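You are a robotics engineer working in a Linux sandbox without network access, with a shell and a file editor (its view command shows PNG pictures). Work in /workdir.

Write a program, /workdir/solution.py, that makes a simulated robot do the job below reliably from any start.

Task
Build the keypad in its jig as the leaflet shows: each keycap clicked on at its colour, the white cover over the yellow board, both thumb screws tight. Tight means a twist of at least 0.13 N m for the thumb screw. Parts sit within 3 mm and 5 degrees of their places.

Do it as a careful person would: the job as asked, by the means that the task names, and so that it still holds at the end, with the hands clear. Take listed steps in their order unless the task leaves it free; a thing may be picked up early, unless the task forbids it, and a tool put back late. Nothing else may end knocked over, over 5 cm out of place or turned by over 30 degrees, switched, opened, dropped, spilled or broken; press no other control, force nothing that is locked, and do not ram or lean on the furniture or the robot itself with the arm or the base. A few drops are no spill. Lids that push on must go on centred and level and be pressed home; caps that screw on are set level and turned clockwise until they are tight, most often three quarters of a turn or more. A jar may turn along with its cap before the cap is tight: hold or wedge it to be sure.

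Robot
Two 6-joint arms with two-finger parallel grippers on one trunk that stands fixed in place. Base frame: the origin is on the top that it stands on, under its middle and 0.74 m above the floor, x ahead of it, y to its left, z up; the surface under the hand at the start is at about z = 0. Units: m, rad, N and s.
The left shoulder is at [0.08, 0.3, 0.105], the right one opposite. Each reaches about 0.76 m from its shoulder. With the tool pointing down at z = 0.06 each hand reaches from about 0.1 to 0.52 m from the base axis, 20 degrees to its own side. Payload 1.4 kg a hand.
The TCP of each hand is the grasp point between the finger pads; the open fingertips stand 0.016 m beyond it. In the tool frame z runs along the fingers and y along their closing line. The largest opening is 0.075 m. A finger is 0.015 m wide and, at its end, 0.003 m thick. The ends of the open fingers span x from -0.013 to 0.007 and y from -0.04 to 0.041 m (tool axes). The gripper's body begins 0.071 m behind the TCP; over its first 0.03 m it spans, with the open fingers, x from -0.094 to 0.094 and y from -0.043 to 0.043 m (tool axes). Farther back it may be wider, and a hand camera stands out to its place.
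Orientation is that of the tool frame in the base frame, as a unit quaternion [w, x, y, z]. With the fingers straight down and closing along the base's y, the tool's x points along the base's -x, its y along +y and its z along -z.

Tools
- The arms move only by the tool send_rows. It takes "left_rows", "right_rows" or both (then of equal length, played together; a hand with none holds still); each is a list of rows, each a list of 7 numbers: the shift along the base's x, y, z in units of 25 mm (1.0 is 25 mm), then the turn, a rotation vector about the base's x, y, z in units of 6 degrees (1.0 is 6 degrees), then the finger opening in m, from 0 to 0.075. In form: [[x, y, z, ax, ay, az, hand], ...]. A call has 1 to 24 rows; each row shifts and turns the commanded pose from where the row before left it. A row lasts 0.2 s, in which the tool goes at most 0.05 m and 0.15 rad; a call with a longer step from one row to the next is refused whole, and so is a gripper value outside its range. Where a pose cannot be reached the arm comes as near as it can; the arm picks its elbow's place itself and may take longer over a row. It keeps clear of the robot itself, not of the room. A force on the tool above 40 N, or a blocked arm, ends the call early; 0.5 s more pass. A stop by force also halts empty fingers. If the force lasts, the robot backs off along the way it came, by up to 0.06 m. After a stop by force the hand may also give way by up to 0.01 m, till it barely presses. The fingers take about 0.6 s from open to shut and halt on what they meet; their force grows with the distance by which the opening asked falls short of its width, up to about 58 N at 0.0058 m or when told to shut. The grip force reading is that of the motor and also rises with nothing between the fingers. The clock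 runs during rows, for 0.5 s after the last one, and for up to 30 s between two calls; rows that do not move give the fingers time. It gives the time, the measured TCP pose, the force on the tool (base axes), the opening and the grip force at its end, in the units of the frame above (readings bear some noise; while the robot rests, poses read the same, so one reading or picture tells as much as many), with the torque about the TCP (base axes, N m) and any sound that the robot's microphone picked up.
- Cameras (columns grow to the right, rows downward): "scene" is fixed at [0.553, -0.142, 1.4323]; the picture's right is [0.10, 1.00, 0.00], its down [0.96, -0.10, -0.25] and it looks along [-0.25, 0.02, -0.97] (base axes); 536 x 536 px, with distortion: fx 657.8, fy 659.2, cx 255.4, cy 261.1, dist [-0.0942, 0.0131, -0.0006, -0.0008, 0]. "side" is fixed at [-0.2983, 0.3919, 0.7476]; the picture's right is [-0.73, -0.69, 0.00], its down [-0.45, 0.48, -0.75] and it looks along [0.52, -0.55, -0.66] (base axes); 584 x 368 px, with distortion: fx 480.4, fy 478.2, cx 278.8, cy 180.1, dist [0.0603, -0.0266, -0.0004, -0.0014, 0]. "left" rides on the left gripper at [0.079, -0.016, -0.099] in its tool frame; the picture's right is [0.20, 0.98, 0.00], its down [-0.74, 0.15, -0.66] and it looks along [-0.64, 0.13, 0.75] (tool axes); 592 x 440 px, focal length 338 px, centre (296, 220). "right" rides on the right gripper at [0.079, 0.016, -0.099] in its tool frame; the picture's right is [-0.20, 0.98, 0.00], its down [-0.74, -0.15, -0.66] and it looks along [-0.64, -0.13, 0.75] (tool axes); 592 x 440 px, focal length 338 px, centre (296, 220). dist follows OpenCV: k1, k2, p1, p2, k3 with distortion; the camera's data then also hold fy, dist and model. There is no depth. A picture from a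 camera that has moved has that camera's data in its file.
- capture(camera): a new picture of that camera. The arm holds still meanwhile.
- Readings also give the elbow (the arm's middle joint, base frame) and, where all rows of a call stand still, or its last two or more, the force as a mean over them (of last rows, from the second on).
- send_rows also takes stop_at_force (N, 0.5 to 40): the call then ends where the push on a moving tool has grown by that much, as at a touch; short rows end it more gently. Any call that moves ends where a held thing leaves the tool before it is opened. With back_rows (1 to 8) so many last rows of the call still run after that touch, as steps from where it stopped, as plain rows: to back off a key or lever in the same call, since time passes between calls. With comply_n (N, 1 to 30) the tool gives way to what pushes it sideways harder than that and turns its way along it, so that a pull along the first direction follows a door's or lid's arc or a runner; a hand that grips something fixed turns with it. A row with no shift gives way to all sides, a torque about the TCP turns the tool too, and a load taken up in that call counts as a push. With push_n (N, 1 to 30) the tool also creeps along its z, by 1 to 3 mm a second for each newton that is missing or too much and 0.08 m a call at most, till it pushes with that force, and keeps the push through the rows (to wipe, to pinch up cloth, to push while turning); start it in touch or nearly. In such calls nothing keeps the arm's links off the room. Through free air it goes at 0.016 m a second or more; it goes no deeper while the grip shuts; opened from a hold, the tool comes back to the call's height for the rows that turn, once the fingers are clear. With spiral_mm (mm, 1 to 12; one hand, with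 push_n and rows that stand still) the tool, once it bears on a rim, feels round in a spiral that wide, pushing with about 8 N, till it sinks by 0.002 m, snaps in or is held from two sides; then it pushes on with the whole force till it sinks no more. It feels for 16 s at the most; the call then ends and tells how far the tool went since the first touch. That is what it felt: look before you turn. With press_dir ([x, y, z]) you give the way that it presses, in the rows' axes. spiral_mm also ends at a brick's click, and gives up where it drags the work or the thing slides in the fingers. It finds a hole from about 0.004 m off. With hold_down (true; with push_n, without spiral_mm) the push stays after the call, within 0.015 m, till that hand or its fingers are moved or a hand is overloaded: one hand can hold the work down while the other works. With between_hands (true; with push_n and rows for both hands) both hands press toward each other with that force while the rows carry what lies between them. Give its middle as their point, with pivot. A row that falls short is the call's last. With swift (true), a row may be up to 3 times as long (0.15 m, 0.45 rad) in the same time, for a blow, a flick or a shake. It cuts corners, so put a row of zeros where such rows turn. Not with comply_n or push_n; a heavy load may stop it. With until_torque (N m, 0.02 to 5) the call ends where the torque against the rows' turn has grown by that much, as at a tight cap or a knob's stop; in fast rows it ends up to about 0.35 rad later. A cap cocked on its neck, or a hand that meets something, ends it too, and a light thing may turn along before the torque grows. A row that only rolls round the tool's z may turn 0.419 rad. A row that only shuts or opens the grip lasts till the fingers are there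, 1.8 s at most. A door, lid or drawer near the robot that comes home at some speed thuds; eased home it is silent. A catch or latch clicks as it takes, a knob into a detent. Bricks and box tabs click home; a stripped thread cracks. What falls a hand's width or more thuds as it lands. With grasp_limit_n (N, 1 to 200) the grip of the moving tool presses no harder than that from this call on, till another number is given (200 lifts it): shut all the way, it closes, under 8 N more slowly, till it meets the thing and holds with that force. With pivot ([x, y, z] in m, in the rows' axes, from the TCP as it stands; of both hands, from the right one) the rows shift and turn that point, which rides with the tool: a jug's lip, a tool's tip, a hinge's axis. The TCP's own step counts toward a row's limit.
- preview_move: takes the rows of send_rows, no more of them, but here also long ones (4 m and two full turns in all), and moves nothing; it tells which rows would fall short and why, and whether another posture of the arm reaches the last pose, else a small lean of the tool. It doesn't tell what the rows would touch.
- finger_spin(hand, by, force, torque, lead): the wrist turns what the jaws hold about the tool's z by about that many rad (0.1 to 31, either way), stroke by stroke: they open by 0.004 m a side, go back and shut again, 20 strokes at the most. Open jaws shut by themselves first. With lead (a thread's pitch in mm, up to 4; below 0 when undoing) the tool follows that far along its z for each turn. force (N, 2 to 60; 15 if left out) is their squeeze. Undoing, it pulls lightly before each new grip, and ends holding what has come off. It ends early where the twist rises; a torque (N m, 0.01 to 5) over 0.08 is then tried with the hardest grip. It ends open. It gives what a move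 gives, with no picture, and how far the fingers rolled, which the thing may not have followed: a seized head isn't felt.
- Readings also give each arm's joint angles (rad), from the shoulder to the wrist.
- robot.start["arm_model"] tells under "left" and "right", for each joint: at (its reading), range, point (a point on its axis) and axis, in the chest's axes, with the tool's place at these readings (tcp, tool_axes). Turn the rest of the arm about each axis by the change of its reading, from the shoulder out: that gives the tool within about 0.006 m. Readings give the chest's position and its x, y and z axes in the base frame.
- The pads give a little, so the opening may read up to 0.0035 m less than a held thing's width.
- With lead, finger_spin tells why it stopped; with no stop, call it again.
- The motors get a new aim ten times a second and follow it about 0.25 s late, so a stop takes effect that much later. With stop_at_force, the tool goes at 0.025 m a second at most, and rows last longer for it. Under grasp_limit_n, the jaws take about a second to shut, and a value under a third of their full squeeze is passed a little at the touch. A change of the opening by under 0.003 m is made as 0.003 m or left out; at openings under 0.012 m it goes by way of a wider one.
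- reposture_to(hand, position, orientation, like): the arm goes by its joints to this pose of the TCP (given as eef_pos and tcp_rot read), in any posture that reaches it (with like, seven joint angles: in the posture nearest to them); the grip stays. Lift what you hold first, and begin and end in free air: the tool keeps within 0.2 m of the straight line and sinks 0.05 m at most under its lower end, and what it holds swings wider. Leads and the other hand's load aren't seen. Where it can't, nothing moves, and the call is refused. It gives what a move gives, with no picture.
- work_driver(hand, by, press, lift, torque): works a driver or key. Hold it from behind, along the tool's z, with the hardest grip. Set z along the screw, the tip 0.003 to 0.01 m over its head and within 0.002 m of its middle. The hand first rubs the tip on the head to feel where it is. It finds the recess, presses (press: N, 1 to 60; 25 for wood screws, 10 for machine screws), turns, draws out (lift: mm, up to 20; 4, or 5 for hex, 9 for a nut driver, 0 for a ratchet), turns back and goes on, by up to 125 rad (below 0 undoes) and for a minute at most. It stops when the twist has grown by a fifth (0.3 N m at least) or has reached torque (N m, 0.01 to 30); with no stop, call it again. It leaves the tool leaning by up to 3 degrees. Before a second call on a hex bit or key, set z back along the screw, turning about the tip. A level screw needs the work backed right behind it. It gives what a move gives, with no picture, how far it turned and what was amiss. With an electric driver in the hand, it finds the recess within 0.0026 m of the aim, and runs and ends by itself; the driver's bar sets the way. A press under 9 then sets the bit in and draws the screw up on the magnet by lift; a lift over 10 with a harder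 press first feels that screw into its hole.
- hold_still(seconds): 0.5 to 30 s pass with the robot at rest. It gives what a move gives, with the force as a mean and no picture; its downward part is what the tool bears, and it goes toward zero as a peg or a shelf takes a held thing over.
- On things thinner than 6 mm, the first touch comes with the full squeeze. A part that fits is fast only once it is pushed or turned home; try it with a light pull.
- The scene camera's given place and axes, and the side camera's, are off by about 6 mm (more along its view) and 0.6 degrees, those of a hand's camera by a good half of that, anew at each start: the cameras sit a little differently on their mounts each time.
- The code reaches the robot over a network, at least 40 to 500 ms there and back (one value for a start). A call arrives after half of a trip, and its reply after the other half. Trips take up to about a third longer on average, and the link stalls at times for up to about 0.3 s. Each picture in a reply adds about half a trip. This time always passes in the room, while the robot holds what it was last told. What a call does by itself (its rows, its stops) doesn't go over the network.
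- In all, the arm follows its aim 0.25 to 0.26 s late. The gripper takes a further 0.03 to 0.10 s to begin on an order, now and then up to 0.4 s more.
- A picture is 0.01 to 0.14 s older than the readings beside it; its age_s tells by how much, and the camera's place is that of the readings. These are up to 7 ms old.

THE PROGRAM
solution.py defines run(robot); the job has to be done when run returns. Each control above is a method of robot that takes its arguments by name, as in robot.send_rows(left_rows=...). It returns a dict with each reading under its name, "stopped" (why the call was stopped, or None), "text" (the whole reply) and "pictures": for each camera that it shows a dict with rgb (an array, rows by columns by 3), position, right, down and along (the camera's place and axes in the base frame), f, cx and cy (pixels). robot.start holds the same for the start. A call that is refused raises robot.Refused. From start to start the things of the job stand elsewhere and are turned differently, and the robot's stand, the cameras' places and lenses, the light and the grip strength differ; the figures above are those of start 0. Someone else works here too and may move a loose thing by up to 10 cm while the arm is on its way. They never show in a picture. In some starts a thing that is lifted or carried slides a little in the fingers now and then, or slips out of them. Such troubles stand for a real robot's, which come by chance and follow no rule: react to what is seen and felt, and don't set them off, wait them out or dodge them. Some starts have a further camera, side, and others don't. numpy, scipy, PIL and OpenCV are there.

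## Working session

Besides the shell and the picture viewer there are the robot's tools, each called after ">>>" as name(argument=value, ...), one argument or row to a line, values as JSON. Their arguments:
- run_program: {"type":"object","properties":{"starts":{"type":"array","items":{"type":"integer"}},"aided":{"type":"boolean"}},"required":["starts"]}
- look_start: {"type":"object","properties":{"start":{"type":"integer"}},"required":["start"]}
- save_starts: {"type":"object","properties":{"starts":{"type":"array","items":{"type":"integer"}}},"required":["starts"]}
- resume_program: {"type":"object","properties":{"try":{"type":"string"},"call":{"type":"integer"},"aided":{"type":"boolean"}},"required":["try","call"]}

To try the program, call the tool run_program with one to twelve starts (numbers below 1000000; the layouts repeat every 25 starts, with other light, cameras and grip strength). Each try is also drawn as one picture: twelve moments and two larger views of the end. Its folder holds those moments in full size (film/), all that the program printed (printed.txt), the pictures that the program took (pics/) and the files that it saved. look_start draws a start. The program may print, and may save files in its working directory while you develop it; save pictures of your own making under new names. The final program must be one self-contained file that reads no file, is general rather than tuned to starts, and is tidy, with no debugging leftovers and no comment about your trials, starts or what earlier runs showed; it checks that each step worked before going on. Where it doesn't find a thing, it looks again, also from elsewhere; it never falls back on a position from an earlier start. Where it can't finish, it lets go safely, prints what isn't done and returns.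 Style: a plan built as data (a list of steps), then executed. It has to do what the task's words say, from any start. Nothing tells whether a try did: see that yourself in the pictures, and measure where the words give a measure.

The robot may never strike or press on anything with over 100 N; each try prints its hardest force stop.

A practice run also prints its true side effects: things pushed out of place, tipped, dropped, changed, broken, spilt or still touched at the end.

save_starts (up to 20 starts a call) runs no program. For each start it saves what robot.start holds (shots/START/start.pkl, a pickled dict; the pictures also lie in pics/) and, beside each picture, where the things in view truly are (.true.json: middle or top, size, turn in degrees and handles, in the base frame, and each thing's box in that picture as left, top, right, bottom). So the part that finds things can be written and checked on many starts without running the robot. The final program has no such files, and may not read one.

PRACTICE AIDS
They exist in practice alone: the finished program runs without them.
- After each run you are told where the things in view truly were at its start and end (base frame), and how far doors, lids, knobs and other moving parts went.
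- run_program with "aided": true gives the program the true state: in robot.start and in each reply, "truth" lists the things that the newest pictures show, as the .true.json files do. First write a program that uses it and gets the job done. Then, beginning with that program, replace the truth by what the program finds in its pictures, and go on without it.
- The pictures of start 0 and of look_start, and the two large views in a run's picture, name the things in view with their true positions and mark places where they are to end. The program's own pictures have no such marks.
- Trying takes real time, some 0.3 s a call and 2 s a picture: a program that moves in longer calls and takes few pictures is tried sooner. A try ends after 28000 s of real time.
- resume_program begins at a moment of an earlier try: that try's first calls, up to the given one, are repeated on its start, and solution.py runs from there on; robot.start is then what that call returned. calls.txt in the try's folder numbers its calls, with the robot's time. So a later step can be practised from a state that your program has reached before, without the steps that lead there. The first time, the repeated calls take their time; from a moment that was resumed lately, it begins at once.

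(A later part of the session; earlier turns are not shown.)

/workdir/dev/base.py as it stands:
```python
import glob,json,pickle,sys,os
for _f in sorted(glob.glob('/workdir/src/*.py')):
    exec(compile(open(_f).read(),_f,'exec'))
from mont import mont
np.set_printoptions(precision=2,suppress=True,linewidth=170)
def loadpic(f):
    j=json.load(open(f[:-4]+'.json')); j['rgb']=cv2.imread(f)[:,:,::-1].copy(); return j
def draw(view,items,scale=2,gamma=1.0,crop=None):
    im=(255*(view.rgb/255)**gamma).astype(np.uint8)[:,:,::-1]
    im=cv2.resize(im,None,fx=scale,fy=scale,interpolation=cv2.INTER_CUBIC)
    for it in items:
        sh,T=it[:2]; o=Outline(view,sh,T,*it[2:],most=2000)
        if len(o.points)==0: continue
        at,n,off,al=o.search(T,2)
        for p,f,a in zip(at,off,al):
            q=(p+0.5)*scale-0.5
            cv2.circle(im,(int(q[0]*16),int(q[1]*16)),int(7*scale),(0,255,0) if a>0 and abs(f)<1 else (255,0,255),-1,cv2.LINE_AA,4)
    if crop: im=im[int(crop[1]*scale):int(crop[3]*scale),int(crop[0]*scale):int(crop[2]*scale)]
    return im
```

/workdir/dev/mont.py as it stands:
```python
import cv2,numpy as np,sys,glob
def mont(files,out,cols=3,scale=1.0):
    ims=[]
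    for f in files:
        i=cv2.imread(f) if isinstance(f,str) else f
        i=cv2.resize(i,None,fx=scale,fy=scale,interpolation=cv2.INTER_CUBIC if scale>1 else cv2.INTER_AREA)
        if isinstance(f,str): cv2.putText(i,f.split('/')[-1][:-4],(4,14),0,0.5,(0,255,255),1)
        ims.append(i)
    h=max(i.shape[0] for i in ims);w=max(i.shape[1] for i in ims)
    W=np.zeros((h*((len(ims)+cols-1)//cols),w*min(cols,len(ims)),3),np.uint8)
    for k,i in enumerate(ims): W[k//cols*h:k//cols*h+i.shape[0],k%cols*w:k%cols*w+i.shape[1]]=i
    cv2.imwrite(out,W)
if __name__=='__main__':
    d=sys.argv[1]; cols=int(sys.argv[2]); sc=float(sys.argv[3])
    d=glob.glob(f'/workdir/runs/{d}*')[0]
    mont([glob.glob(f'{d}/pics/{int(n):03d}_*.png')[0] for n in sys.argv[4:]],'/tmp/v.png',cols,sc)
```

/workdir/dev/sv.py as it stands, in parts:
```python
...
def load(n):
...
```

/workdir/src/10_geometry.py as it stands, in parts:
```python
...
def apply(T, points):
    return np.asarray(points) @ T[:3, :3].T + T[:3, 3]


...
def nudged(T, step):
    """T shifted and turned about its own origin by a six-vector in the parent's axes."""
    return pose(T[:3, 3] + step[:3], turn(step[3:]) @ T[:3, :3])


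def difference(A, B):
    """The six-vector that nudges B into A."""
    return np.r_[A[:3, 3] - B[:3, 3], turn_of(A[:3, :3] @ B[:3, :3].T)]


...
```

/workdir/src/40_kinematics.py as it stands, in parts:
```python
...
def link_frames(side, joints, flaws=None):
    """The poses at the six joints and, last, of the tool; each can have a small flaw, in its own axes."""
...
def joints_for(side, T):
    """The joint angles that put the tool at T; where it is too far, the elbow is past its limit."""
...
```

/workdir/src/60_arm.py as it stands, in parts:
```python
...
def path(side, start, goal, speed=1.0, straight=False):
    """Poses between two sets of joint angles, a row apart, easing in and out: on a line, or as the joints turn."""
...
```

View /tmp/v.png

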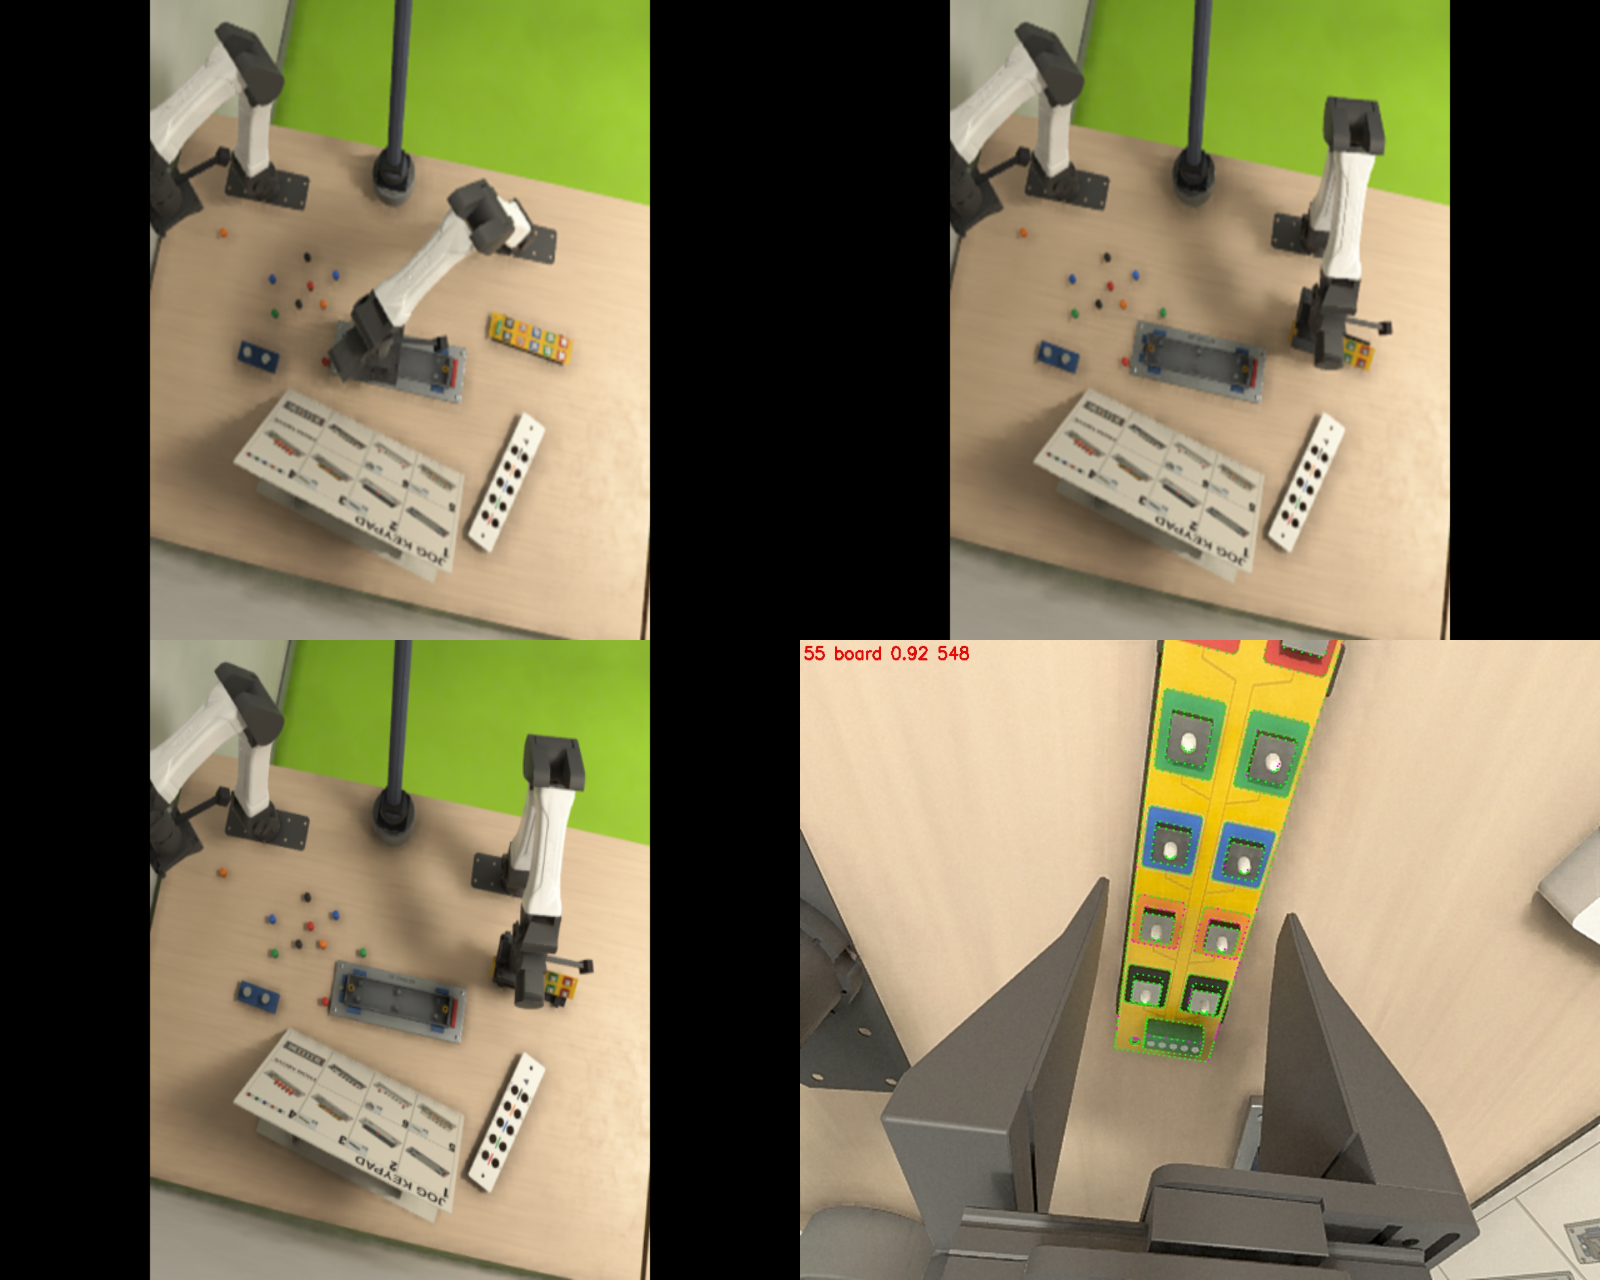

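```bash
cd /workdir && cat > /tmp/t.py <<'EOF'
import sys,time; sys.path.insert(0,'/workdir/dev')
from base import *
np.set_printoptions(precision=1,suppress=True,linewidth=200)
R=pickle.load(open('/workdir/runs/023_start2/rec.pkl','rb'))
F=lambda r,k: apply(link_frames(r['side'],r[k])[-1],(0,0,.016))*1e3
for r in R[-22:]:
    if r['want'] is not None: print(r['call'],r['n'],'want',F(r,'want'),'from',F(r,'q0')-F(r,'want'),'aim0',F(r,'a0')-F(r,'want'),'aim',F(r,'aim')-F(r,'want'),'got',F(r,'q')-F(r,'want'),(r['aim']-r['q'])*1e3,r['F'])
R=pickle.load(open('/workdir/runs/023_start3/rec.pkl','rb'))
print()
for r in R[14:90]:
    if r['want'] is not None: print(r['call'],r['side'][0],r['n'],'from',F(r,'q0')-F(r,'want'),'aim',F(r,'aim')-F(r,'want'),'got',F(r,'q')-F(r,'want'),'lag',(r['aim']-r['q'])*1e3,'mv',(r['q']-r['q0'])*1e3,r['F'][2])
EOF
python3 /tmp/t.py
```

```text
30 1 want [162.4 110.9   9. ] from [0.6 0.5 0.5] aim0 [-0.9  0.4 -1.5] aim [-1.6 -0.1 -2. ] got [ 0.1 -0.5 -0.7] [ -1.2   5.4   1.6  -0.6   3.5 -10. ] [-0.5 -0.4  1.4]
32 5 want [162.8 110.6  52.8] from [ -0.6  -0.3 -44.5] aim0 [ -2.    0.2 -45.8] aim [-0.  -0.4  1.7] got [ 2.2 -3.1  0.4] [-1.5 -8.   4.4  9.5  2.8  0.1] [ 0.   0.2 -1.4]
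35 6 want [338.4  79.   50.9] from [-173.3   28.6    2.3] aim0 [-174.8   29.8    4.1] aim [ 1.1  1.2 -0.1] got [0.7 1.5 1.4] [ -1.5  13.5 -12.3   9.6  -2.2   4.8] [-2.6  2.  -2.5]
37 3 want [336.9  79.   27.9] from [ 2.2  1.5 24.4] aim0 [ 2.6  1.9 24.1] aim [-0.3  0.4 -2.1] got [-1.4 -1.2 -0.9] [ 3.5  0.8  4.2 -5.6 -5.5 -9.7] [-0.5  0.1 -0.3]
38 1 want [336.9  79.   27.9] from [-1.4 -1.2 -0.9] aim0 [-0.3  0.5 -2.3] aim [ 1.2  1.5 -0.2] got [-0.3 -0.5 -1.1] [ 5.  -4.7  3.5 -3.6 -5.6 -9.8] [ 0.3 -1.  -1.4]
39 1 want [336.9  79.   27.9] from [-0.3 -0.5 -1.1] aim0 [ 1.2  1.5 -0.2] aim [0.1 2.8 1.2] got [-1.1  0.5 -1.4] [  4.1  -2.8  -5.1   7.8  -7.6 -10. ] [ 1.8 -1.2 -1.1]
40 1 want [336.9  79.   27.9] from [-1.1  0.5 -1.4] aim0 [0.1 2.8 1.2] aim [1.  2.5 0.9] got [ 0.1 -0.2 -0.1] [  4.2   1.7  -4.8   8.3  -7.6 -10.1] [-1.   1.5 -1.9]
42 1 want [337.6  79.1  27.7] from [-0.6 -0.3  0.2] aim0 [0.3 2.4 1.2] aim [0.8 2.7 0.9] got [ 0.1 -1.  -0.1] [ 5.3  0.8 -2.9  9.4 -8.6 -9.4] [-1.6  0.9 -1.1]
43 1 want [337.6  79.1  27.7] from [ 0.1 -1.  -0.1] aim0 [0.8 2.7 0.9] aim [-0.6  4.3  0.9] got [-0.5  0.3 -0. ] [ 3.7 -2.3  2.3  7.4 -9.4 -7.5] [-0.8 -0.2 -0.5]
44 1 want [337.6  79.1  27.7] from [-0.5  0.3 -0. ] aim0 [-0.6  4.3  0.9] aim [2.3 2.2 0.5] got [ 0.5  0.  -0.8] [  2.5  -4.6   2.5  -1.  -10.1   2.4] [-0.6  0.  -0.7]
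45 6 want [337.4  79.   14.7] from [ 0.6  0.1 12.2] aim0 [ 2.4  2.2 13.5] aim [ 0.6  1.2 -1.4] got [-0.8 -0.3 -0.2] [ 3.5 -0.5  5.6 -7.7 -4.9 -2.7] [ 1.  -2.1  8. ]
49 4 want [337.4  79.7  49.5] from [ -0.5  -0.3 -38.5] aim0 [ -0.8  -0.7 -35.5] aim [0.4 0.2 2.2] got [ 1.3 -0.9 -5.2] [  1.2 -10.6 -13.8  23.4   1.7   0.1] [ 0.4 -0.3 -0.4]
52 10 want [240.8 359.6  47.4] from [  98.  -280.8   -3.1] aim0 [  98.4 -281.     1.3] aim [ 0.2  1.  -0.3] got [-0.9  1.7 -1.1] [-0.9 -6.4  0.4 -1.6  3.1  9.7] [ 1.3  0.  -0.1]
54 1 want [240.5 359.8  37.6] from [-0.6  1.5  8.7] aim0 [0.3 1.  9.1] aim [ 0.1 -0.5 -1.5] got [-1.2  1.7 -0.9] [-1.6  2.4 -1.2 -2.5 10.9  3.2] [ 0.2  0.1 -0.5]
56 4 want [240.3 359.4   9.7] from [-1.1  2.1 27.1] aim0 [-0.1 -0.2 26.1] aim [-0.5 -2.3 -1.9] got [-4.2  0.8  2.3] [ -3.7  10.9   6.9 -27.4  15.4  -7. ] [-2.7 -2.6 16.9]
57 1 want [240.3 359.4   9.7] from [-4.2  0.8  2.3] aim0 [-4.5 -2.7 -0.9] aim [-1.6 -3.  -3. ] got [-3.9  1.1  0.7] [ -6.3   4.1   9.4 -23.2  17.5 -11.8] [-3.8 -1.7 19. ]
58 1 want [240.3 359.4   9.7] from [-3.9  1.1  0.7] aim0 [-1.6 -3.  -3. ] aim [-0.4 -2.9 -2. ] got [ 5.8  1.3 -0.5] [ -6.4   1.2   4.   18.6  13.2 -12.1] [ 1.4 -0.2  3.3]
59 1 want [240.3 359.4   9.7] from [ 5.8  1.3 -0.5] aim0 [ 4.4 -2.4 -2.1] aim [-0.6 -3.1 -0.3] got [ 7.   0.3 -1.4] [ -4.6  -2.3  -3.8  35.2  10.5 -13.5] [0.3 0.  1.5]

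29 l 3 from [-0.5  0.1 21.6] aim [ 0.1  0.6 -1.7] got [ 0.9  2.3 -0.3] lag [-6.6  6.6 -0.  -3.3  3.1  4.5] mv [ 12.   34.6  60.2 -94.3   1.1  12.1] 1.3
30 l 1 from [ 0.9  2.3 -0.3] aim [-1.3 -0.9 -0.5] got [-0.2 -0.3 -1.3] lag [-2.4  2.3 -4.7  6.9  2.5 -7.7] mv [-11.8   6.5  -1.7  -3.    0.5  -6.1] -0.5
31 l 1 from [-0.2 -0.3 -1.3] aim [-0.4 -0.3  1.5] got [ 2.2 -1.8  1.2] lag [-0.  -8.2  7.6  3.4  1.5 -5.4] mv [  2.8   2.7 -14.6   7.8   0.4  -5.7] -1.6
32 l 1 from [ 2.2 -1.8  1.2] aim [-1.2  0.5 -0.3] got [ 0.  -0.2  0.1] lag [-1.3 -8.8  9.8 -4.5  0.9  4.7] mv [-1.1 -4.3 10.1 -1.7 -0.3  1.8] -1.0
34 l 5 from [ -1.1   0.2 -43.3] aim [ 0.6 -0.1  1.6] got [ 2.5 -2.2  1.1] lag [ 2.2 -6.9  5.3  6.8  1.4  7.8] mv [   0.7  -54.5 -136.4  182.9   -1.5    0.6] -2.3
37 l 4 from [-98.8   9.    1.4] aim [0.8 1.2 0.1] got [ 0.5  0.  -1.1] lag [-0.9 -1.1 -2.5  7.1 -5.8 14.4] mv [ 181.   335.3 -366.2   39.2   -0.9  145.7] -1.4
39 l 3 from [ 1.2  0.3 22.4] aim [ 0.6  0.8 -1.4] got [-2.   2.3  0.8] lag [ -6.5   9.1  -2.2 -10.1  -9.6   5. ] mv [  0.1  11.   75.  -81.5   0.6  11.5] -1.1
40 l 1 from [-2.   2.3  0.8] aim [ 2.3 -0.8 -1.5] got [ 1.6 -0.7 -0.8] lag [ -6.7  -4.3   8.9 -13.2 -13.6 -10.2] mv [ -2.6  18.3 -17.6  -0.8   0.1  -1.1] -2.0
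41 l 1 from [ 1.6 -0.7 -0.8] aim [ 1.6 -0.1  0.2] got [-0.5  0.7 -1. ] lag [ -4.6   0.4  -5.2  -3.4 -11.2 -13.9] mv [ -2.1 -13.8  18.9 -10.5  -4.8  -2.3] -1.7
42 l 1 from [-0.5  0.7 -1. ] aim [-0.1  0.7  0.4] got [ 0.3  0.3 -0.6] lag [ -3.6   4.1  -7.5   8.7  -9.  -16.5] mv [-1.   0.5 -2.5 -0.4 -1.4 -1.1] -1.6
44 l 1 from [ 0.3  1.1 -0.6] aim [-0.3  0.4  1.1] got [-0.5 -0.9  0.4] lag [ -1.3   4.8  -6.4   6.8 -11.  -14.3] mv [-5.7  2.  -6.7  6.9  1.9 -5.6] -0.5
45 l 1 from [-0.5 -0.9  0.4] aim [ 0.1  2.3 -1.5] got [-0.   0.5 -0.3] lag [ -1.5   4.6   1.6  -2.  -13.  -12.6] mv [ 5.   0.8  1.9 -2.6 -0.1 -2.1] -0.2
46 l 1 from [-0.   0.5 -0.3] aim [ 0.1  1.6 -1.2] got [-0.3  0.3 -0.5] lag [ -3.2   2.6   2.   -2.6 -13.6  -8.6] mv [-0.9  1.9 -1.3  1.2 -0.4 -2.3] -0.1
47 l 1 from [-0.3  0.3 -0.5] aim [1.1 0.9 0.5] got [-0.   0.2 -0.2] lag [ -4.   -2.1   1.2  -1.6 -12.1   6.4] mv [-1.  -2.   1.2 -1.6 -1.5  1.8] -1.4
49 l 1 from [-0.4  0.2 -0.2] aim [2.1 0.1 1.4] got [-0.4  0.1  0.4] lag [ -5.9   0.2  -3.2  -2.6 -15.9   6.6] mv [ 0.9 -2.  -0.5  1.   2.3  1. ] -1.0
50 l 1 from [-0.4  0.1  0.4] aim [2.3 0.  0.3] got [-0.3 -0.2  0.3] lag [ -3.8   4.5  -4.7  -2.6 -13.9   3.2] mv [-2.1 -0.1  0.7 -1.  -2.   3.5] -1.2
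51 l 1 from [-0.3 -0.2  0.3] aim [ 2.1 -0.1  0. ] got [ 0.5 -0.3  0.6] lag [ -5.8   5.9  -3.2  -3.3 -16.2  -9.7] mv [ 2.1  0.9 -3.   0.7  2.3  2.2] -0.3
52 l 6 from [ 0.8 -0.3 13.5] aim [-0.5  1.2 -2.2] got [-1.1  0.7  0.3] lag [ -1.5   5.5   4.3 -10.4  -8.2 -12.1] mv [ -4.8  17.3  34.9 -43.9  -7.8  -3.6] 6.1
56 l 4 from [ -0.9  -0.1 -37.6] aim [0.4 0.2 2. ] got [ 0.9  0.5 -3.2] lag [ -2.1  -8.6 -10.3  15.8  -0.4   0.5] mv [  4.5 -34.7 -97.3 132.   -0.2   1.7] -1.6
59 l 20 from [  89.4 -256.9   -7.3] aim [-0.4  0.8 -0.3] got [-0.6  0.8 -3.5] lag [ -2.3 -16.1   1.4   1.7  -3.7  -6.9] mv [ 1254.9  -191.6   221.6   -29.1    -8.  -1385.4] -0.3
61 l 1 from [-0.5 -0.9  6.2] aim [-0.1 -0.4 -1.4] got [-1.  -0.  -0.7] lag [-2.1  4.6 -1.6 -1.6  4.7 11.7] mv [  5.5  -0.   26.8 -34.6   1.2  -1.7] 0.3
63 l 4 from [-0.9  0.2 27.1] aim [-0.  -1.2 -1.6] got [-1.2 -0.3  0.1] lag [-4.   7.   0.5 -5.   5.   9. ] mv [  -0.8   35.8   74.3 -109.8    1.7    9.2] 0.8
64 l 1 from [-1.2 -0.3  0.1] aim [ 2.5 -0.5 -1. ] got [ 0.9  0.1 -0.8] lag [-3.7  5.1 -4.1  0.9  2.5 -4.8] mv [-2.2  4.4 -1.8 -6.2  2.8 -2.1] 0.2
65 l 1 from [ 0.9  0.1 -0.8] aim [1.  0.3 1.2] got [ 0.8  0.7 -0.1] lag [-4.5 -0.4 -5.   7.4 -4.5 -3.7] mv [ 1.  -2.5 -0.8  1.  -1.6 -1.8] -0.1
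66 l 1 from [ 0.8  0.7 -0.1] aim [-0.1 -0.4  0.8] got [0.5 1.  0. ] lag [-6.5  4.1 -5.9 11.8 -5.3 -2.6] mv [ 1.8 -0.4 -0.   0.4 -0.1  0.1] -0.7
68 l 4 from [ -0.3  -0.4 -37.7] aim [ 0.8 -0.5  1.6] got [ 2.2  0.5 -0.2] lag [-2.5 -4.8 -2.1 10.2 -5.1 -2.9] mv [  -4.6  -44.8 -108.9  147.4   -0.8   -1.9] -1.6
71 l 8 from [-89.8 263.5  -6. ] aim [-0.2 -1.1  0.1] got [-0.9  0.4  1.1] lag [ -2.7  13.2 -10.5   7.2   3.3 -11.1] mv [-1000.9    42.8   -86.1    56.8     4.  -1500.7] -1.8
73 l 4 from [-0.3  0.2 26.6] aim [-0.1  0.1 -2.1] got [-2.   0.7 -1.7] lag [-0.7  1.8 -0.5 -6.6 -0.3 -5.9] mv [ -5.2  36.1  73.4 -93.5  -7.8  -9.7] 0.3
74 l 1 from [-2.   0.7 -1.7] aim [ 2.2 -1.   1.3] got [-0.2  0.3 -0.7] lag [ 2.2 -3.2 -3.5 -5.8  5.9  8.8] mv [ 0.8 -0.6 -3.4 -2.3  1.  -0.6] -0.7
75 l 1 from [-0.2  0.3 -0.7] aim [ 2.4 -1.2  2. ] got [ 0.2 -0.2 -0.3] lag [ 5.  -3.3 -4.  -4.6  9.  13.8] mv [-1.8 -1.1 -0.6 -1.  -0.8 -0.5] -2.0
76 l 1 from [ 0.2 -0.2 -0.3] aim [ 0.3 -0.8  2.3] got [0.7 0.  0.4] lag [ 3.9 -3.1 -2.3  2.4  9.6 17.2] mv [ 2.9 -0.3 -2.1  1.5  2.5  1.6] -0.8
78 l 1 from [0.2 0.4 0.8] aim [-1.2 -2.1  0.4] got [-0.3 -0.3  0.2] lag [-0.   2.9 -2.7  1.6  9.1 17.3] mv [-2.1  2.8 -0.2  0.1  1.  -0.7] -0.7
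79 l 1 from [-0.3 -0.3  0.2] aim [-0.6 -1.4  0.3] got [ 0.6  0.4 -0.1] lag [-0.2 -0.4  0.7 -0.5  9.7 16.1] mv [ 2.5  4.1 -3.7  1.4 -1.1  1.1] -1.3
80 l 1 from [ 0.6  0.4 -0.1] aim [-1.2 -2.1  0.5] got [ 0.4 -0.1  0.2] lag [-0.8 -5.1  6.6 -6.1 10.2 16.5] mv [-1.8 -0.3 -0.9  1.2  0.1 -0.4] 0.1
81 l 4 from [ 0.6 -0.1  9.1] aim [-1.6 -1.9 -1. ] got [-0.7  0.  -0.1] lag [-0.3  4.4  0.8 -3.9  9.8 16.6] mv [ -0.4   5.4  32.3 -39.5   0.9  -0.3] 3.5
85 l 4 from [ -0.7  -0.1 -34.8] aim [0.6 0.7 1.8] got [ 0.   0.1 -1.4] lag [ 0.8 -4.7 -8.4 10.1 -2.9 -2.3] mv [  1.3 -33.9 -98.5 132.5  -0.1   1.3] -1.3
89 l 30 from [-25.7 177.4   8.1] aim [-1.1 -1.  -0.6] got [-1.1 -1.1 -0. ] lag [  4.7  11.8 -18.8  17.7  10.8  11.1] mv [-606.5  579.8 -798.3  206.7    9.1 3324. ] -0.5
91 l 3 from [ 3.9 -1.6 27.7] aim [-2.  -1.4 -4.2] got [-3.3  1.6 -2.7] lag [  2.1  10.8 -14.2   0.8   9.9   8.8] mv [  -4.3   -1.9  124.8 -103.8    9.4    0.8] 0.6
93 l 1 from [-3.3  1.5 10.9] aim [-1.  -0.2 -4.2] got [-1.   0.3  0.6] lag [ 3.2 15.6 -7.5  1.7  9.   7.2] mv [  2.9   0.9  38.1 -53.    1.5   2.8] 0.9
94 l 1 from [-1.   0.3  0.6] aim [-0.5  0.2 -2.5] got [ 2.9 -3.3  4. ] lag [ 2.9  9.4 11.2  2.6  8.9  3.6] mv [  1.5   6.2 -25.1   6.3  -0.8   2.1] -0.2
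95 l 1 from [ 2.9 -3.3  4. ] aim [-1.9  1.6 -3.6] got [-0.2  0.1  0.9] lag [ 3.8 11.  -0.7  3.5 10.5 -4.1] mv [-1.2 -1.6 16.7 -1.1 -1.6 -3.7] 0.5
96 l 1 from [-0.2  0.1  0.9] aim [-1.1  0.7 -2.5] got [ 0.6 -0.4  0.8] lag [ 3.8  9.1 -2.4  5.2 11.5 -4.9] mv [ 0.9  1.9 -3.2 -0.7  0.5  0.9] 0.0
98 l 5 from [ -0.8   0.1 -40. ] aim [-0.6  0.1  1.5] got [ 1.6 -3.5  0.3] lag [  5.3 -10.7  12.9   3.9   8.5  -4.8] mv [  -0.2   -4.8 -153.4  150.4    2.1   -0.3] -0.9
101 l 16 from [  37.  -247.8  -21.6] aim [ 0.4  1.3 -0.2] got [ 0.   1.3 -2.1] lag [ -0.1 -12.3   4.4  -4.6  -5.6 -22.1] mv [  680.8  -469.7   639.6  -140.9   -22.1 -1405.2] 0.3
103 l 3 from [ 0.9 -0.6 15.7] aim [-0.4 -0.9 -1.5] got [-0.1 -0.3 -0.2] lag [  0.9  -7.7  12.9 -13.6   2.9  -8.7] mv [  4.7  12.1  50.1 -58.4   2.8 -13.3] 0.7
105 l 1 from [ 0.2 -0.5 -0.6] aim [ 0.2 -0.1 -0.3] got [-0.2 -0.1 -1.3] lag [ 1.5 -6.7  2.6 -3.3  3.8  9.2] mv [ 0.7 -5.2  8.4 -7.2 -0.5  0.7] 0.5
106 l 1 from [-0.2 -0.1 -1.3] aim [0.4 0.  2.3] got [ 0.1 -0.3 -0.6] lag [ 2.3 -5.2 -6.   7.3  4.9 14.6] mv [-0.5 -1.2 -1.8  1.  -0.2 -0.5] -1.8
107 l 1 from [ 0.1 -0.3 -0.6] aim [-0.   0.4  1. ] got [1.3 0.3 0.2] lag [ 0.7  2.3 -4.   9.8  6.3 17.1] mv [ 2.4  1.4 -5.5  2.2 -0.4  2.4] 0.0
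108 l 4 from [1.4 0.3 5.2] aim [-0.4 -0.8 -1.2] got [-0.2  0.4  1.1] lag [-1.3  2.9  5.8 -8.1  7.4 10.6] mv [ -1.6   3.7  13.5 -11.3   0.4   6.5] 1.2
113 l 1 from [-3.   1.8 -5.9] aim [ 0.  -0.5  1. ] got [ 1.6  1.  -2.1] lag [ -5.2  -3.7  -7.2  14.5  -2.2 -17.7] mv [  7.1   4.5 -23.6  10.2   9.1  -2.8] 0.7
114 l 1 from [ 1.6  1.  -2.1] aim [-0.1 -1.   2.8] got [ 1.3  0.2 -1.8] lag [ -9.3  -4.7 -12.1  20.1  -9.7 -16.4] mv [ -1.1  -2.7   1.7  -1.1   0.3 -11.1] -0.6
115 l 1 from [ 1.3  0.2 -1.8] aim [ 0.5 -0.   3.2] got [ 1.5 -0.3 -1.7] lag [ -6.5  -5.  -12.9  21.2 -13.8 -15.5] mv [-2.8 -0.7 -0.  -1.1 -2.  -0.9] -0.4
116 l 1 from [ 1.5 -0.3 -1.7] aim [0.5 0.3 3.2] got [ 2.  -0.  -1.2] lag [ -7.9  -4.6 -11.2  20.8 -15.9 -16.4] mv [ 1.4 -0.7 -1.7  0.4 -0.2 -0.6] -0.7
117 l 1 from [ 2.  -0.  -1.2] aim [0.5 0.3 3.1] got [ 2.1 -0.  -1.2] lag [ -8.   -4.5 -10.7  20.7 -15.8 -17.3] mv [ 0.1  0.4 -0.5  0.1 -0.   0.1] -1.3
119 l 1 from [ 2.8  0.2 -1.7] aim [1.3 0.1 1.2] got [ 4.  -0.7 -1.6] lag [ -6.4  -4.3  -3.6  16.8 -15.1 -16.9] mv [ -3.3  11.  -12.9   8.   -1.2  -1.3] -0.2
120 l 1 from [ 4.  -0.7 -1.6] aim [-2.6  0.9  1.2] got [ 0.9 -1.3 -2.2] lag [ -2.3 -10.3   1.   16.5 -14.5 -12.5] mv [-4.1 -0.5  5.8  4.8 -0.7 -4. ] 0.2
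121 l 1 from [ 0.9 -1.3 -2.2] aim [-0.6  2.9  2.7] got [ 0.9  0.2 -1.5] lag [ -2.1  -9.4  -4.9  16.  -14.    7.6] mv [ 5.  -3.5  1.1  0.5 -0.5  1. ] -0.2
122 l 1 from [ 0.9  0.2 -1.5] aim [0.  2.  3.2] got [ 1.3 -0.7 -0.7] lag [ -1.1  -6.7  -6.5  16.4 -13.5   5.4] mv [-4.3 -2.7 -1.  -0.4 -0.5  5.6] -0.9
124 l 1 from [ 1.6 -0.3 -1.2] aim [0.1 2.1 1.2] got [ 2.1 -0.3 -1.3] lag [ -3.    2.3  -9.4  20.9 -14.3   5.4] mv [ 0.6  1.9 -2.   0.1  0.  -1.4] 0.1
125 l 1 from [ 2.1 -0.3 -1.3] aim [0.4 1.6 1.5] got [ 2.1 -0.8 -1.3] lag [ -3.    2.1 -10.4  20.8 -14.3   5.3] mv [-1.8  0.4 -0.5  0.1  0.1  0.2] -0.2
126 l 1 from [ 2.1 -0.8 -1.3] aim [0.4 1.6 1.5] got [ 2.1 -0.8 -1.3] lag [ -3.    1.9 -10.4  20.8 -14.3   5.1] mv [0. 0. 0. 0. 0. 0.] 0.1
127 l 1 from [ 2.1 -0.8 -1.3] aim [0.4 1.6 1.6] got [ 2.1 -0.5 -1.4] lag [ -3.9   1.9 -11.   21.2 -14.3   4.1] mv [ 0.9 -0.1  0.6 -0.4 -0.1  0.9] 0.5
129 l 1 from [ 2.2 -0.5 -1.5] aim [0.4 1.3 1.5] got [ 2.1 -0.4 -1.5] lag [ -5.8   4.2 -13.5  23.8 -14.9   3.2] mv [ 0.2 -0.4  0.6 -0.1 -0.   0.2] -0.3
130 l 1 from [ 2.1 -0.4 -1.5] aim [0.2 1.2 1. ] got [ 1.9 -0.3 -1.7] lag [ -5.5  -1.1  -7.4  17.  -13.7   2.7] mv [-0.4  7.4 -6.1  6.8 -1.2 -0.4] -0.4
131 l 1 from [ 1.9 -0.3 -1.7] aim [0.4 1.2 2.4] got [ 2.3 -0.1 -0.3] lag [ -6.3  -7.5  -1.   11.3 -13.6   1.4] mv [ 0.8  0.1 -5.8  5.7 -0.1  0.8] -0.7
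132 l 3 from [ 2.4 -0.1  4.6] aim [0.1 1.2 0.8] got [ 0.8 -0.2  0. ] lag [ -4.7  -8.9   6.9  -2.4 -13.8  -0.4] mv [ -1.7   0.7  18.4 -17.1   0.3   0.3] 1.0
```

```bash
cd /workdir && cat > /tmp/t.py <<'EOF'
import sys,time; sys.path.insert(0,'/workdir/dev')
from base import *
np.set_printoptions(precision=1,suppress=True,linewidth=200,formatter={'float':lambda x:f'{x:6.1f}'})
R=pickle.load(open('/workdir/runs/023_start3/rec.pkl','rb'))
side='left'; C=None; k=0
for r in R:
    if r['side']!=side: continue
    L=lambda q:link_frames(side,q)[-1]
    if C is None: C=L(r['a0'])
    if r['o']: C=L(r['q']); print(r['call'],'PUSH',r['o'].keys()); continue
    if r['n']:
        A,B=L(r['a0']),L(r['aim']); C=nudged(C,difference(B,A))
    c=joints_for(side,C)
    if r['call']<135: print(f"{r['call']:3d} {r['n']:2d}",'lag',(c-r['q'])*1e3,'mv',(r['q']-r['q0'])*1e3,f"{r['F'][2]:.0f}")
EOF
python3 /tmp/t.py
```

```text
  1  6 lag [  -4.8    3.3    0.2    1.5  -11.6    4.0] mv [   4.8 -747.2  718.6   34.7    2.1   14.8] 1
  3 12 lag [  -2.9    3.3   -4.0   -2.9   -8.8  -10.5] mv [-1427.6   84.2  -58.4  -26.1  -10.8   17.2] -0
  5  5 lag [  -4.0    5.3    0.1   -0.9    2.7   -8.3] mv [ 422.7  -85.9   59.0   28.9    3.8  -23.3] 1
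  7  5 lag [  -7.4   -5.9    3.5   -1.3    1.6    1.2] mv [ 485.4   19.9  -10.0   -7.8    0.1    0.3] -1
  9  5 lag [   4.7   -5.7    4.8    6.4    3.6   11.2] mv [ 510.8  -16.4    6.0   -1.4   -3.1   -3.0] 0
 19  8 lag [   3.0    3.8   -3.0   -0.2    2.6    9.8] mv [ 884.5   -2.0    7.2    9.9    3.1    9.1] 0
 25 19 lag [   3.6   -1.0    3.0   -4.3    6.6   12.8] mv [-1580.2  264.6  136.4 -340.6   23.0  822.9] 1
 27  1 lag [   7.2    2.4    1.8   -8.8    5.1   15.7] mv [   1.5   19.2   70.6  -87.2    5.5   10.2] 1
 29  3 lag [  -3.0    3.6   -0.2   -4.6    5.0    3.3] mv [  12.0   34.6   60.2  -94.3    1.1   12.1] 1
 30  1 lag [   1.2    0.2   -6.0    6.0    4.3   -8.9] mv [ -11.8    6.5   -1.7   -3.0    0.5   -6.1] -0
 31  1 lag [   3.6  -10.3    6.3    2.4    3.3   -6.6] mv [   2.8    2.7  -14.6    7.8    0.4   -5.7] -2
 32  1 lag [   2.4  -10.9    8.5   -5.5    2.7    3.6] mv [  -1.1   -4.3   10.1   -1.7   -0.3    1.8] -1
 33  0 lag [   1.4   -2.8    1.7   -2.7    2.4    5.4] mv [   1.0   -8.1    6.8   -2.8    0.3   -1.9] 0
 34  5 lag [   5.8   -8.3    3.5    5.6    3.3    6.7] mv [   0.7  -54.5 -136.4  182.9   -1.5    0.6] -2
 37  4 lag [   2.1   -2.8    0.9    6.2   -4.0   12.6] mv [ 181.0  335.3 -366.2   39.2   -0.9  145.7] -1
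 39  3 lag [  -4.4    6.0    1.6  -10.3   -7.8    5.5] mv [   0.1   11.0   75.0  -81.5    0.6   11.5] -1
 40  1 lag [  -4.6   -7.4   10.6  -15.2  -11.8   -9.8] mv [  -2.6   18.3  -17.6   -0.8    0.1   -1.1] -2
 41  1 lag [  -2.5   -7.0    5.4   -5.2   -9.4  -13.5] mv [  -2.1  -13.8   18.9  -10.5   -4.8   -2.3] -2
 42  1 lag [  -1.5   -3.3   -2.1    6.9   -7.2  -16.1] mv [  -1.0    0.5   -2.5   -0.4   -1.4   -1.1] -2
 44  1 lag [   0.8   -2.6   -1.0    4.9   -9.3  -14.0] mv [  -5.7    2.0   -6.7    6.9    1.9   -5.6] -0
 45  1 lag [   0.6   -2.7    7.0   -3.9  -11.3  -12.2] mv [   5.0    0.8    1.9   -2.6   -0.1   -2.1] -0
 46  1 lag [  -1.2   -4.7    7.4   -4.5  -11.9   -8.2] mv [  -0.9    1.9   -1.3    1.2   -0.4   -2.3] -0
 47  1 lag [  -1.9   -9.4    6.6   -3.4  -10.3    6.9] mv [  -1.0   -2.0    1.2   -1.6   -1.5    1.8] -1
 49  1 lag [  -3.8   -7.1    2.1   -4.5  -14.1    7.0] mv [   0.9   -2.0   -0.5    1.0    2.3    1.0] -1
 50  1 lag [  -1.7   -2.9    0.6   -4.5  -12.1    3.7] mv [  -2.1   -0.1    0.7   -1.0   -2.0    3.5] -1
 51  1 lag [  -3.7   -1.4    2.2   -5.2  -14.4   -9.3] mv [   2.1    0.9   -3.0    0.7    2.3    2.2] -0
 52  6 lag [   0.6   -2.0    9.9  -12.5   -6.5  -11.7] mv [  -4.8   17.3   34.9  -43.9   -7.8   -3.6] 6
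53 PUSH dict_keys(['push_n', 'press_dir'])
 55  0 lag [  -0.5   -2.6   -5.9    8.4   -0.0    1.0] mv [   0.5    2.6    5.9   -8.4    0.0   -1.0] 1
 56  4 lag [  -2.1   -8.6  -10.3   15.8   -0.4    0.5] mv [   4.5  -34.7  -97.3  132.0   -0.2    1.7] -2
 59 20 lag [   2.5  -17.7   -1.4    6.6   -1.1   -2.2] mv [1254.9 -191.6  221.6  -29.1   -8.0 -1385.4] -0
 61  1 lag [   0.4   -6.5   -4.7    5.2    7.5   16.4] mv [   5.5   -0.0   26.8  -34.6    1.2   -1.7] 0
 63  4 lag [  -1.4   -5.8   -2.6    2.7    7.8   13.7] mv [  -0.8   35.8   74.3 -109.8    1.7    9.2] 1
 64  1 lag [  -1.2   -6.6   -8.2    8.3    5.2   -0.2] mv [  -2.2    4.4   -1.8   -6.2    2.8   -2.1] 0
 65  1 lag [  -1.9  -12.0   -9.3   14.8   -1.8    1.1] mv [   1.0   -2.5   -0.8    1.0   -1.6   -1.8] -0
 66  1 lag [  -4.0   -7.5  -10.1   19.2   -2.6    2.1] mv [   1.8   -0.4   -0.0    0.4   -0.1    0.1] -1
 67  0 lag [  -4.5   -8.0  -10.0   19.5   -2.6   -0.1] mv [   0.5    0.5   -0.1   -0.3   -0.1    2.2] -1
 68  4 lag [  -0.0  -14.0   -8.6   17.5   -2.4    1.9] mv [  -4.6  -44.8 -108.9  147.4   -0.8   -1.9] -2
 71  8 lag [  -5.8    6.4  -18.9   19.1   -2.9  -12.0] mv [-1000.9   42.8  -86.1   56.8    4.0 -1500.7] -2
 73  4 lag [  -4.0    0.0  -10.3    6.3   -6.4   -8.0] mv [  -5.2   36.1   73.4  -93.5   -7.8   -9.7] 0
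 74  1 lag [  -1.1   -5.4  -14.7    6.4   -0.2    6.7] mv [   0.8   -0.6   -3.4   -2.3    1.0   -0.6] -1
 75  1 lag [   1.7   -5.5  -15.2    7.5    2.8   11.7] mv [  -1.8   -1.1   -0.6   -1.0   -0.8   -0.5] -2
 76  1 lag [   0.6   -5.3  -13.6   14.5    3.4   15.1] mv [   2.9   -0.3   -2.1    1.5    2.5    1.6] -1
 78  1 lag [  -3.3    0.6  -13.8   13.7    3.0   15.2] mv [  -2.1    2.8   -0.2    0.1    1.0   -0.7] -1
 79  1 lag [  -3.4   -2.7  -10.4   11.6    3.6   14.0] mv [   2.5    4.1   -3.7    1.4   -1.1    1.1] -1
 80  1 lag [  -4.1   -7.4   -4.5    6.0    4.0   14.4] mv [  -1.8   -0.3   -0.9    1.2    0.1   -0.4] 0
 81  4 lag [  -3.6    1.5   -9.9    8.2    3.7   14.5] mv [  -0.4    5.4   32.3  -39.5    0.9   -0.3] 4
82 PUSH dict_keys(['push_n', 'press_dir'])
 84  0 lag [  -0.4   -3.2    2.9   -3.2   -2.5   -1.9] mv [   0.4    3.2   -2.9    3.2    2.5    1.9] 0
 85  4 lag [   0.8   -4.7   -8.4   10.1   -2.9   -2.3] mv [   1.3  -33.9  -98.5  132.5   -0.1    1.3] -1
 89 30 lag [   4.7   11.8  -20.5   19.4   10.8   11.1] mv [-606.5  579.8 -798.3  206.7    9.1 3324.0] -0
 91  3 lag [   6.8   14.6  -24.9   10.5    9.9   10.1] mv [  -4.3   -1.9  124.8 -103.8    9.4    0.8] 1
 93  1 lag [   7.9   18.5  -31.0   12.4    9.1    8.5] mv [   2.9    0.9   38.1  -53.0    1.5    2.8] 1
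 94  1 lag [   7.5   12.8  -20.5   15.4    9.0    4.8] mv [   1.5    6.2  -25.1    6.3   -0.8    2.1] -0
 95  1 lag [   8.4   14.1  -20.8   16.2   10.4   -2.9] mv [  -1.2   -1.6   16.7   -1.1   -1.6   -3.7] 0
 96  1 lag [   8.4   12.3  -24.0   17.9   11.5   -3.7] mv [   0.9    1.9   -3.2   -0.7    0.5    0.9] 0
 97  0 lag [   9.1   14.9  -27.8   20.9   10.9   -4.9] mv [  -0.7   -2.6    3.8   -3.1    0.5    1.2] 5
 98  5 lag [  10.0   -3.8  -14.6   18.8    8.5   -3.6] mv [  -0.2   -4.8 -153.4  150.4    2.1   -0.3] -1
101 16 lag [   9.5   -8.8   -3.4    0.4    0.5  -16.2] mv [ 680.8 -469.7  639.6 -140.9  -22.1 -1405.2] 0
103  3 lag [   9.8  -10.2    6.1   -8.6    9.0  -11.0] mv [   4.7   12.1   50.1  -58.4    2.8  -13.3] 1
105  1 lag [  10.5   -9.0    0.5   -2.8   10.0    6.9] mv [   0.7   -5.2    8.4   -7.2   -0.5    0.7] 0
106  1 lag [  11.3   -7.3   -8.2    7.9   11.1   12.4] mv [  -0.5   -1.2   -1.8    1.0   -0.2   -0.5] -2
107  1 lag [   9.7    0.1   -6.3   10.4   12.5   14.8] mv [   2.4    1.4   -5.5    2.2   -0.4    2.4] 0
108  4 lag [   7.7    0.7    3.7   -7.5   13.6    8.3] mv [  -1.6    3.7   13.5  -11.3    0.4    6.5] 1
109 PUSH dict_keys(['push_n', 'press_dir'])
111 PUSH dict_keys(['push_n', 'press_dir', 'spiral_mm'])
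113  1 lag [  -5.2   -3.7   -7.2   14.5   -2.2  -17.7] mv [   7.1    4.5  -23.6   10.2    9.1   -2.8] 1
114  1 lag [  -9.3   -4.7  -12.1   20.1   -9.7  -16.4] mv [  -1.1   -2.7    1.7   -1.1    0.3  -11.1] -1
115  1 lag [  -6.5   -5.0  -12.9   21.2  -13.8  -15.5] mv [  -2.8   -0.7   -0.0   -1.1   -2.0   -0.9] -0
116  1 lag [  -7.9   -4.6  -11.2   20.8  -15.9  -16.4] mv [   1.4   -0.7   -1.7    0.4   -0.2   -0.6] -1
117  1 lag [  -8.0   -4.5  -10.7   20.7  -15.8  -17.3] mv [   0.1    0.4   -0.5    0.1   -0.0    0.1] -1
119  1 lag [  -6.4   -4.3   -3.6   16.8  -15.1  -16.9] mv [  -3.3   11.0  -12.9    8.0   -1.2   -1.3] -0
120  1 lag [  -2.3  -10.3    1.0   16.5  -14.5  -12.5] mv [  -4.1   -0.5    5.8    4.8   -0.7   -4.0] 0
121  1 lag [  -2.1   -9.4   -4.9   16.0  -14.0    7.6] mv [   5.0   -3.5    1.1    0.5   -0.5    1.0] -0
122  1 lag [  -1.1   -6.7   -6.5   16.4  -13.5    5.4] mv [  -4.3   -2.7   -1.0   -0.4   -0.5    5.6] -1
124  1 lag [  -3.0    2.3   -9.4   20.9  -14.3    5.4] mv [   0.6    1.9   -2.0    0.1    0.0   -1.4] 0
125  1 lag [  -3.0    2.1  -10.4   20.8  -14.3    5.3] mv [  -1.8    0.4   -0.5    0.1    0.1    0.2] -0
126  1 lag [  -3.0    1.9  -10.4   20.8  -14.3    5.1] mv [   0.0    0.0    0.0    0.0    0.0    0.0] 0
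127  1 lag [  -3.9    1.9  -11.0   21.2  -14.3    4.1] mv [   0.9   -0.1    0.6   -0.4   -0.1    0.9] 0
129  1 lag [  -5.8    4.2  -13.5   23.8  -14.9    3.2] mv [   0.2   -0.4    0.6   -0.1   -0.0    0.2] -0
130  1 lag [  -5.5   -1.1   -7.4   17.0  -13.7    2.7] mv [  -0.4    7.4   -6.1    6.8   -1.2   -0.4] -0
131  1 lag [  -6.3   -7.5   -1.0   11.3  -13.6    1.4] mv [   0.8    0.1   -5.8    5.7   -0.1    0.8] -1
132  3 lag [  -4.7   -8.9    6.9   -2.4  -13.8   -0.4] mv [  -1.7    0.7   18.4  -17.1    0.3    0.3] 1
133 PUSH dict_keys(['push_n', 'press_dir'])
184 PUSH dict_keys(['push_n', 'press_dir'])
186 PUSH dict_keys(['push_n', 'press_dir', 'spiral_mm'])
208 PUSH dict_keys(['push_n', 'press_dir'])
249 PUSH dict_keys(['push_n', 'press_dir'])
281 PUSH dict_keys(['push_n', 'press_dir'])
283 PUSH dict_keys(['push_n', 'press_dir', 'spiral_mm'])
317 PUSH dict_keys(['push_n', 'press_dir'])
367 PUSH dict_keys(['push_n', 'press_dir'])
369 PUSH dict_keys(['push_n', 'press_dir', 'spiral_mm'])
391 PUSH dict_keys(['push_n', 'press_dir'])
393 PUSH dict_keys(['push_n', 'press_dir', 'spiral_mm'])
410 PUSH dict_keys(['push_n', 'press_dir'])
412 PUSH dict_keys(['push_n', 'press_dir', 'spiral_mm'])
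443 PUSH dict_keys(['push_n', 'press_dir'])
```

```bash
cd /workdir && cat dev/dm.py; ls runs/023_start3/pics | head -8; python3 - <<'EOF'
import cv2,glob,numpy as np
ims=[]
for n in (104,110,112,128,134,137,179,185,203,209,276,282):
    f=glob.glob(f'/workdir/runs/023_start3/dbg/{n:03d}.jpg')[0]; im=cv2.imread(f)
    c=im[260:620,440:780].copy(); c=cv2.resize(c,None,fx=1.2,fy=1.2); cv2.putText(c,str(n),(3,25),0,0.9,(0,0,255),2); ims.append(c)
cv2.imwrite('/tmp/v.png',np.vstack([np.hstack(ims[i:i+4]) for i in (0,4,8)]))
EOF
```

```text
# dm.py RUN cols scale [crop x0,y0,x1,y1] nums -> /tmp/v.png from dbg/
import sys,glob,cv2; from mont import mont
d=sorted(glob.glob(f'/workdir/runs/{sys.argv[1]}*'))[0]; a=sys.argv[4:]; c=None
if ',' in a[0]: c=[2*int(x) for x in a.pop(0).split(',')]
ims=[]
for n in a:
    i=cv2.imread(f'{d}/dbg/{int(n):03d}.jpg')
    if i is None: i=cv2.resize(cv2.imread(glob.glob(f'{d}/pics/{int(n):03d}_*.png')[0]),None,fx=2,fy=2,interpolation=cv2.INTER_CUBIC)
    if c: i=i[c[1]:c[3],c[0]:c[2]].copy()
    cv2.putText(i,n,(5,i.shape[0]-8),0,0.9,(0,255,255),2); ims.append(i)
mont(ims,'/tmp/v.png',int(sys.argv[2]),float(sys.argv[3])/2)
000_left.json
000_left.png
000_right.json
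000_right.png
000_scene.json
000_scene.png
000_side.json
000_side.png
```

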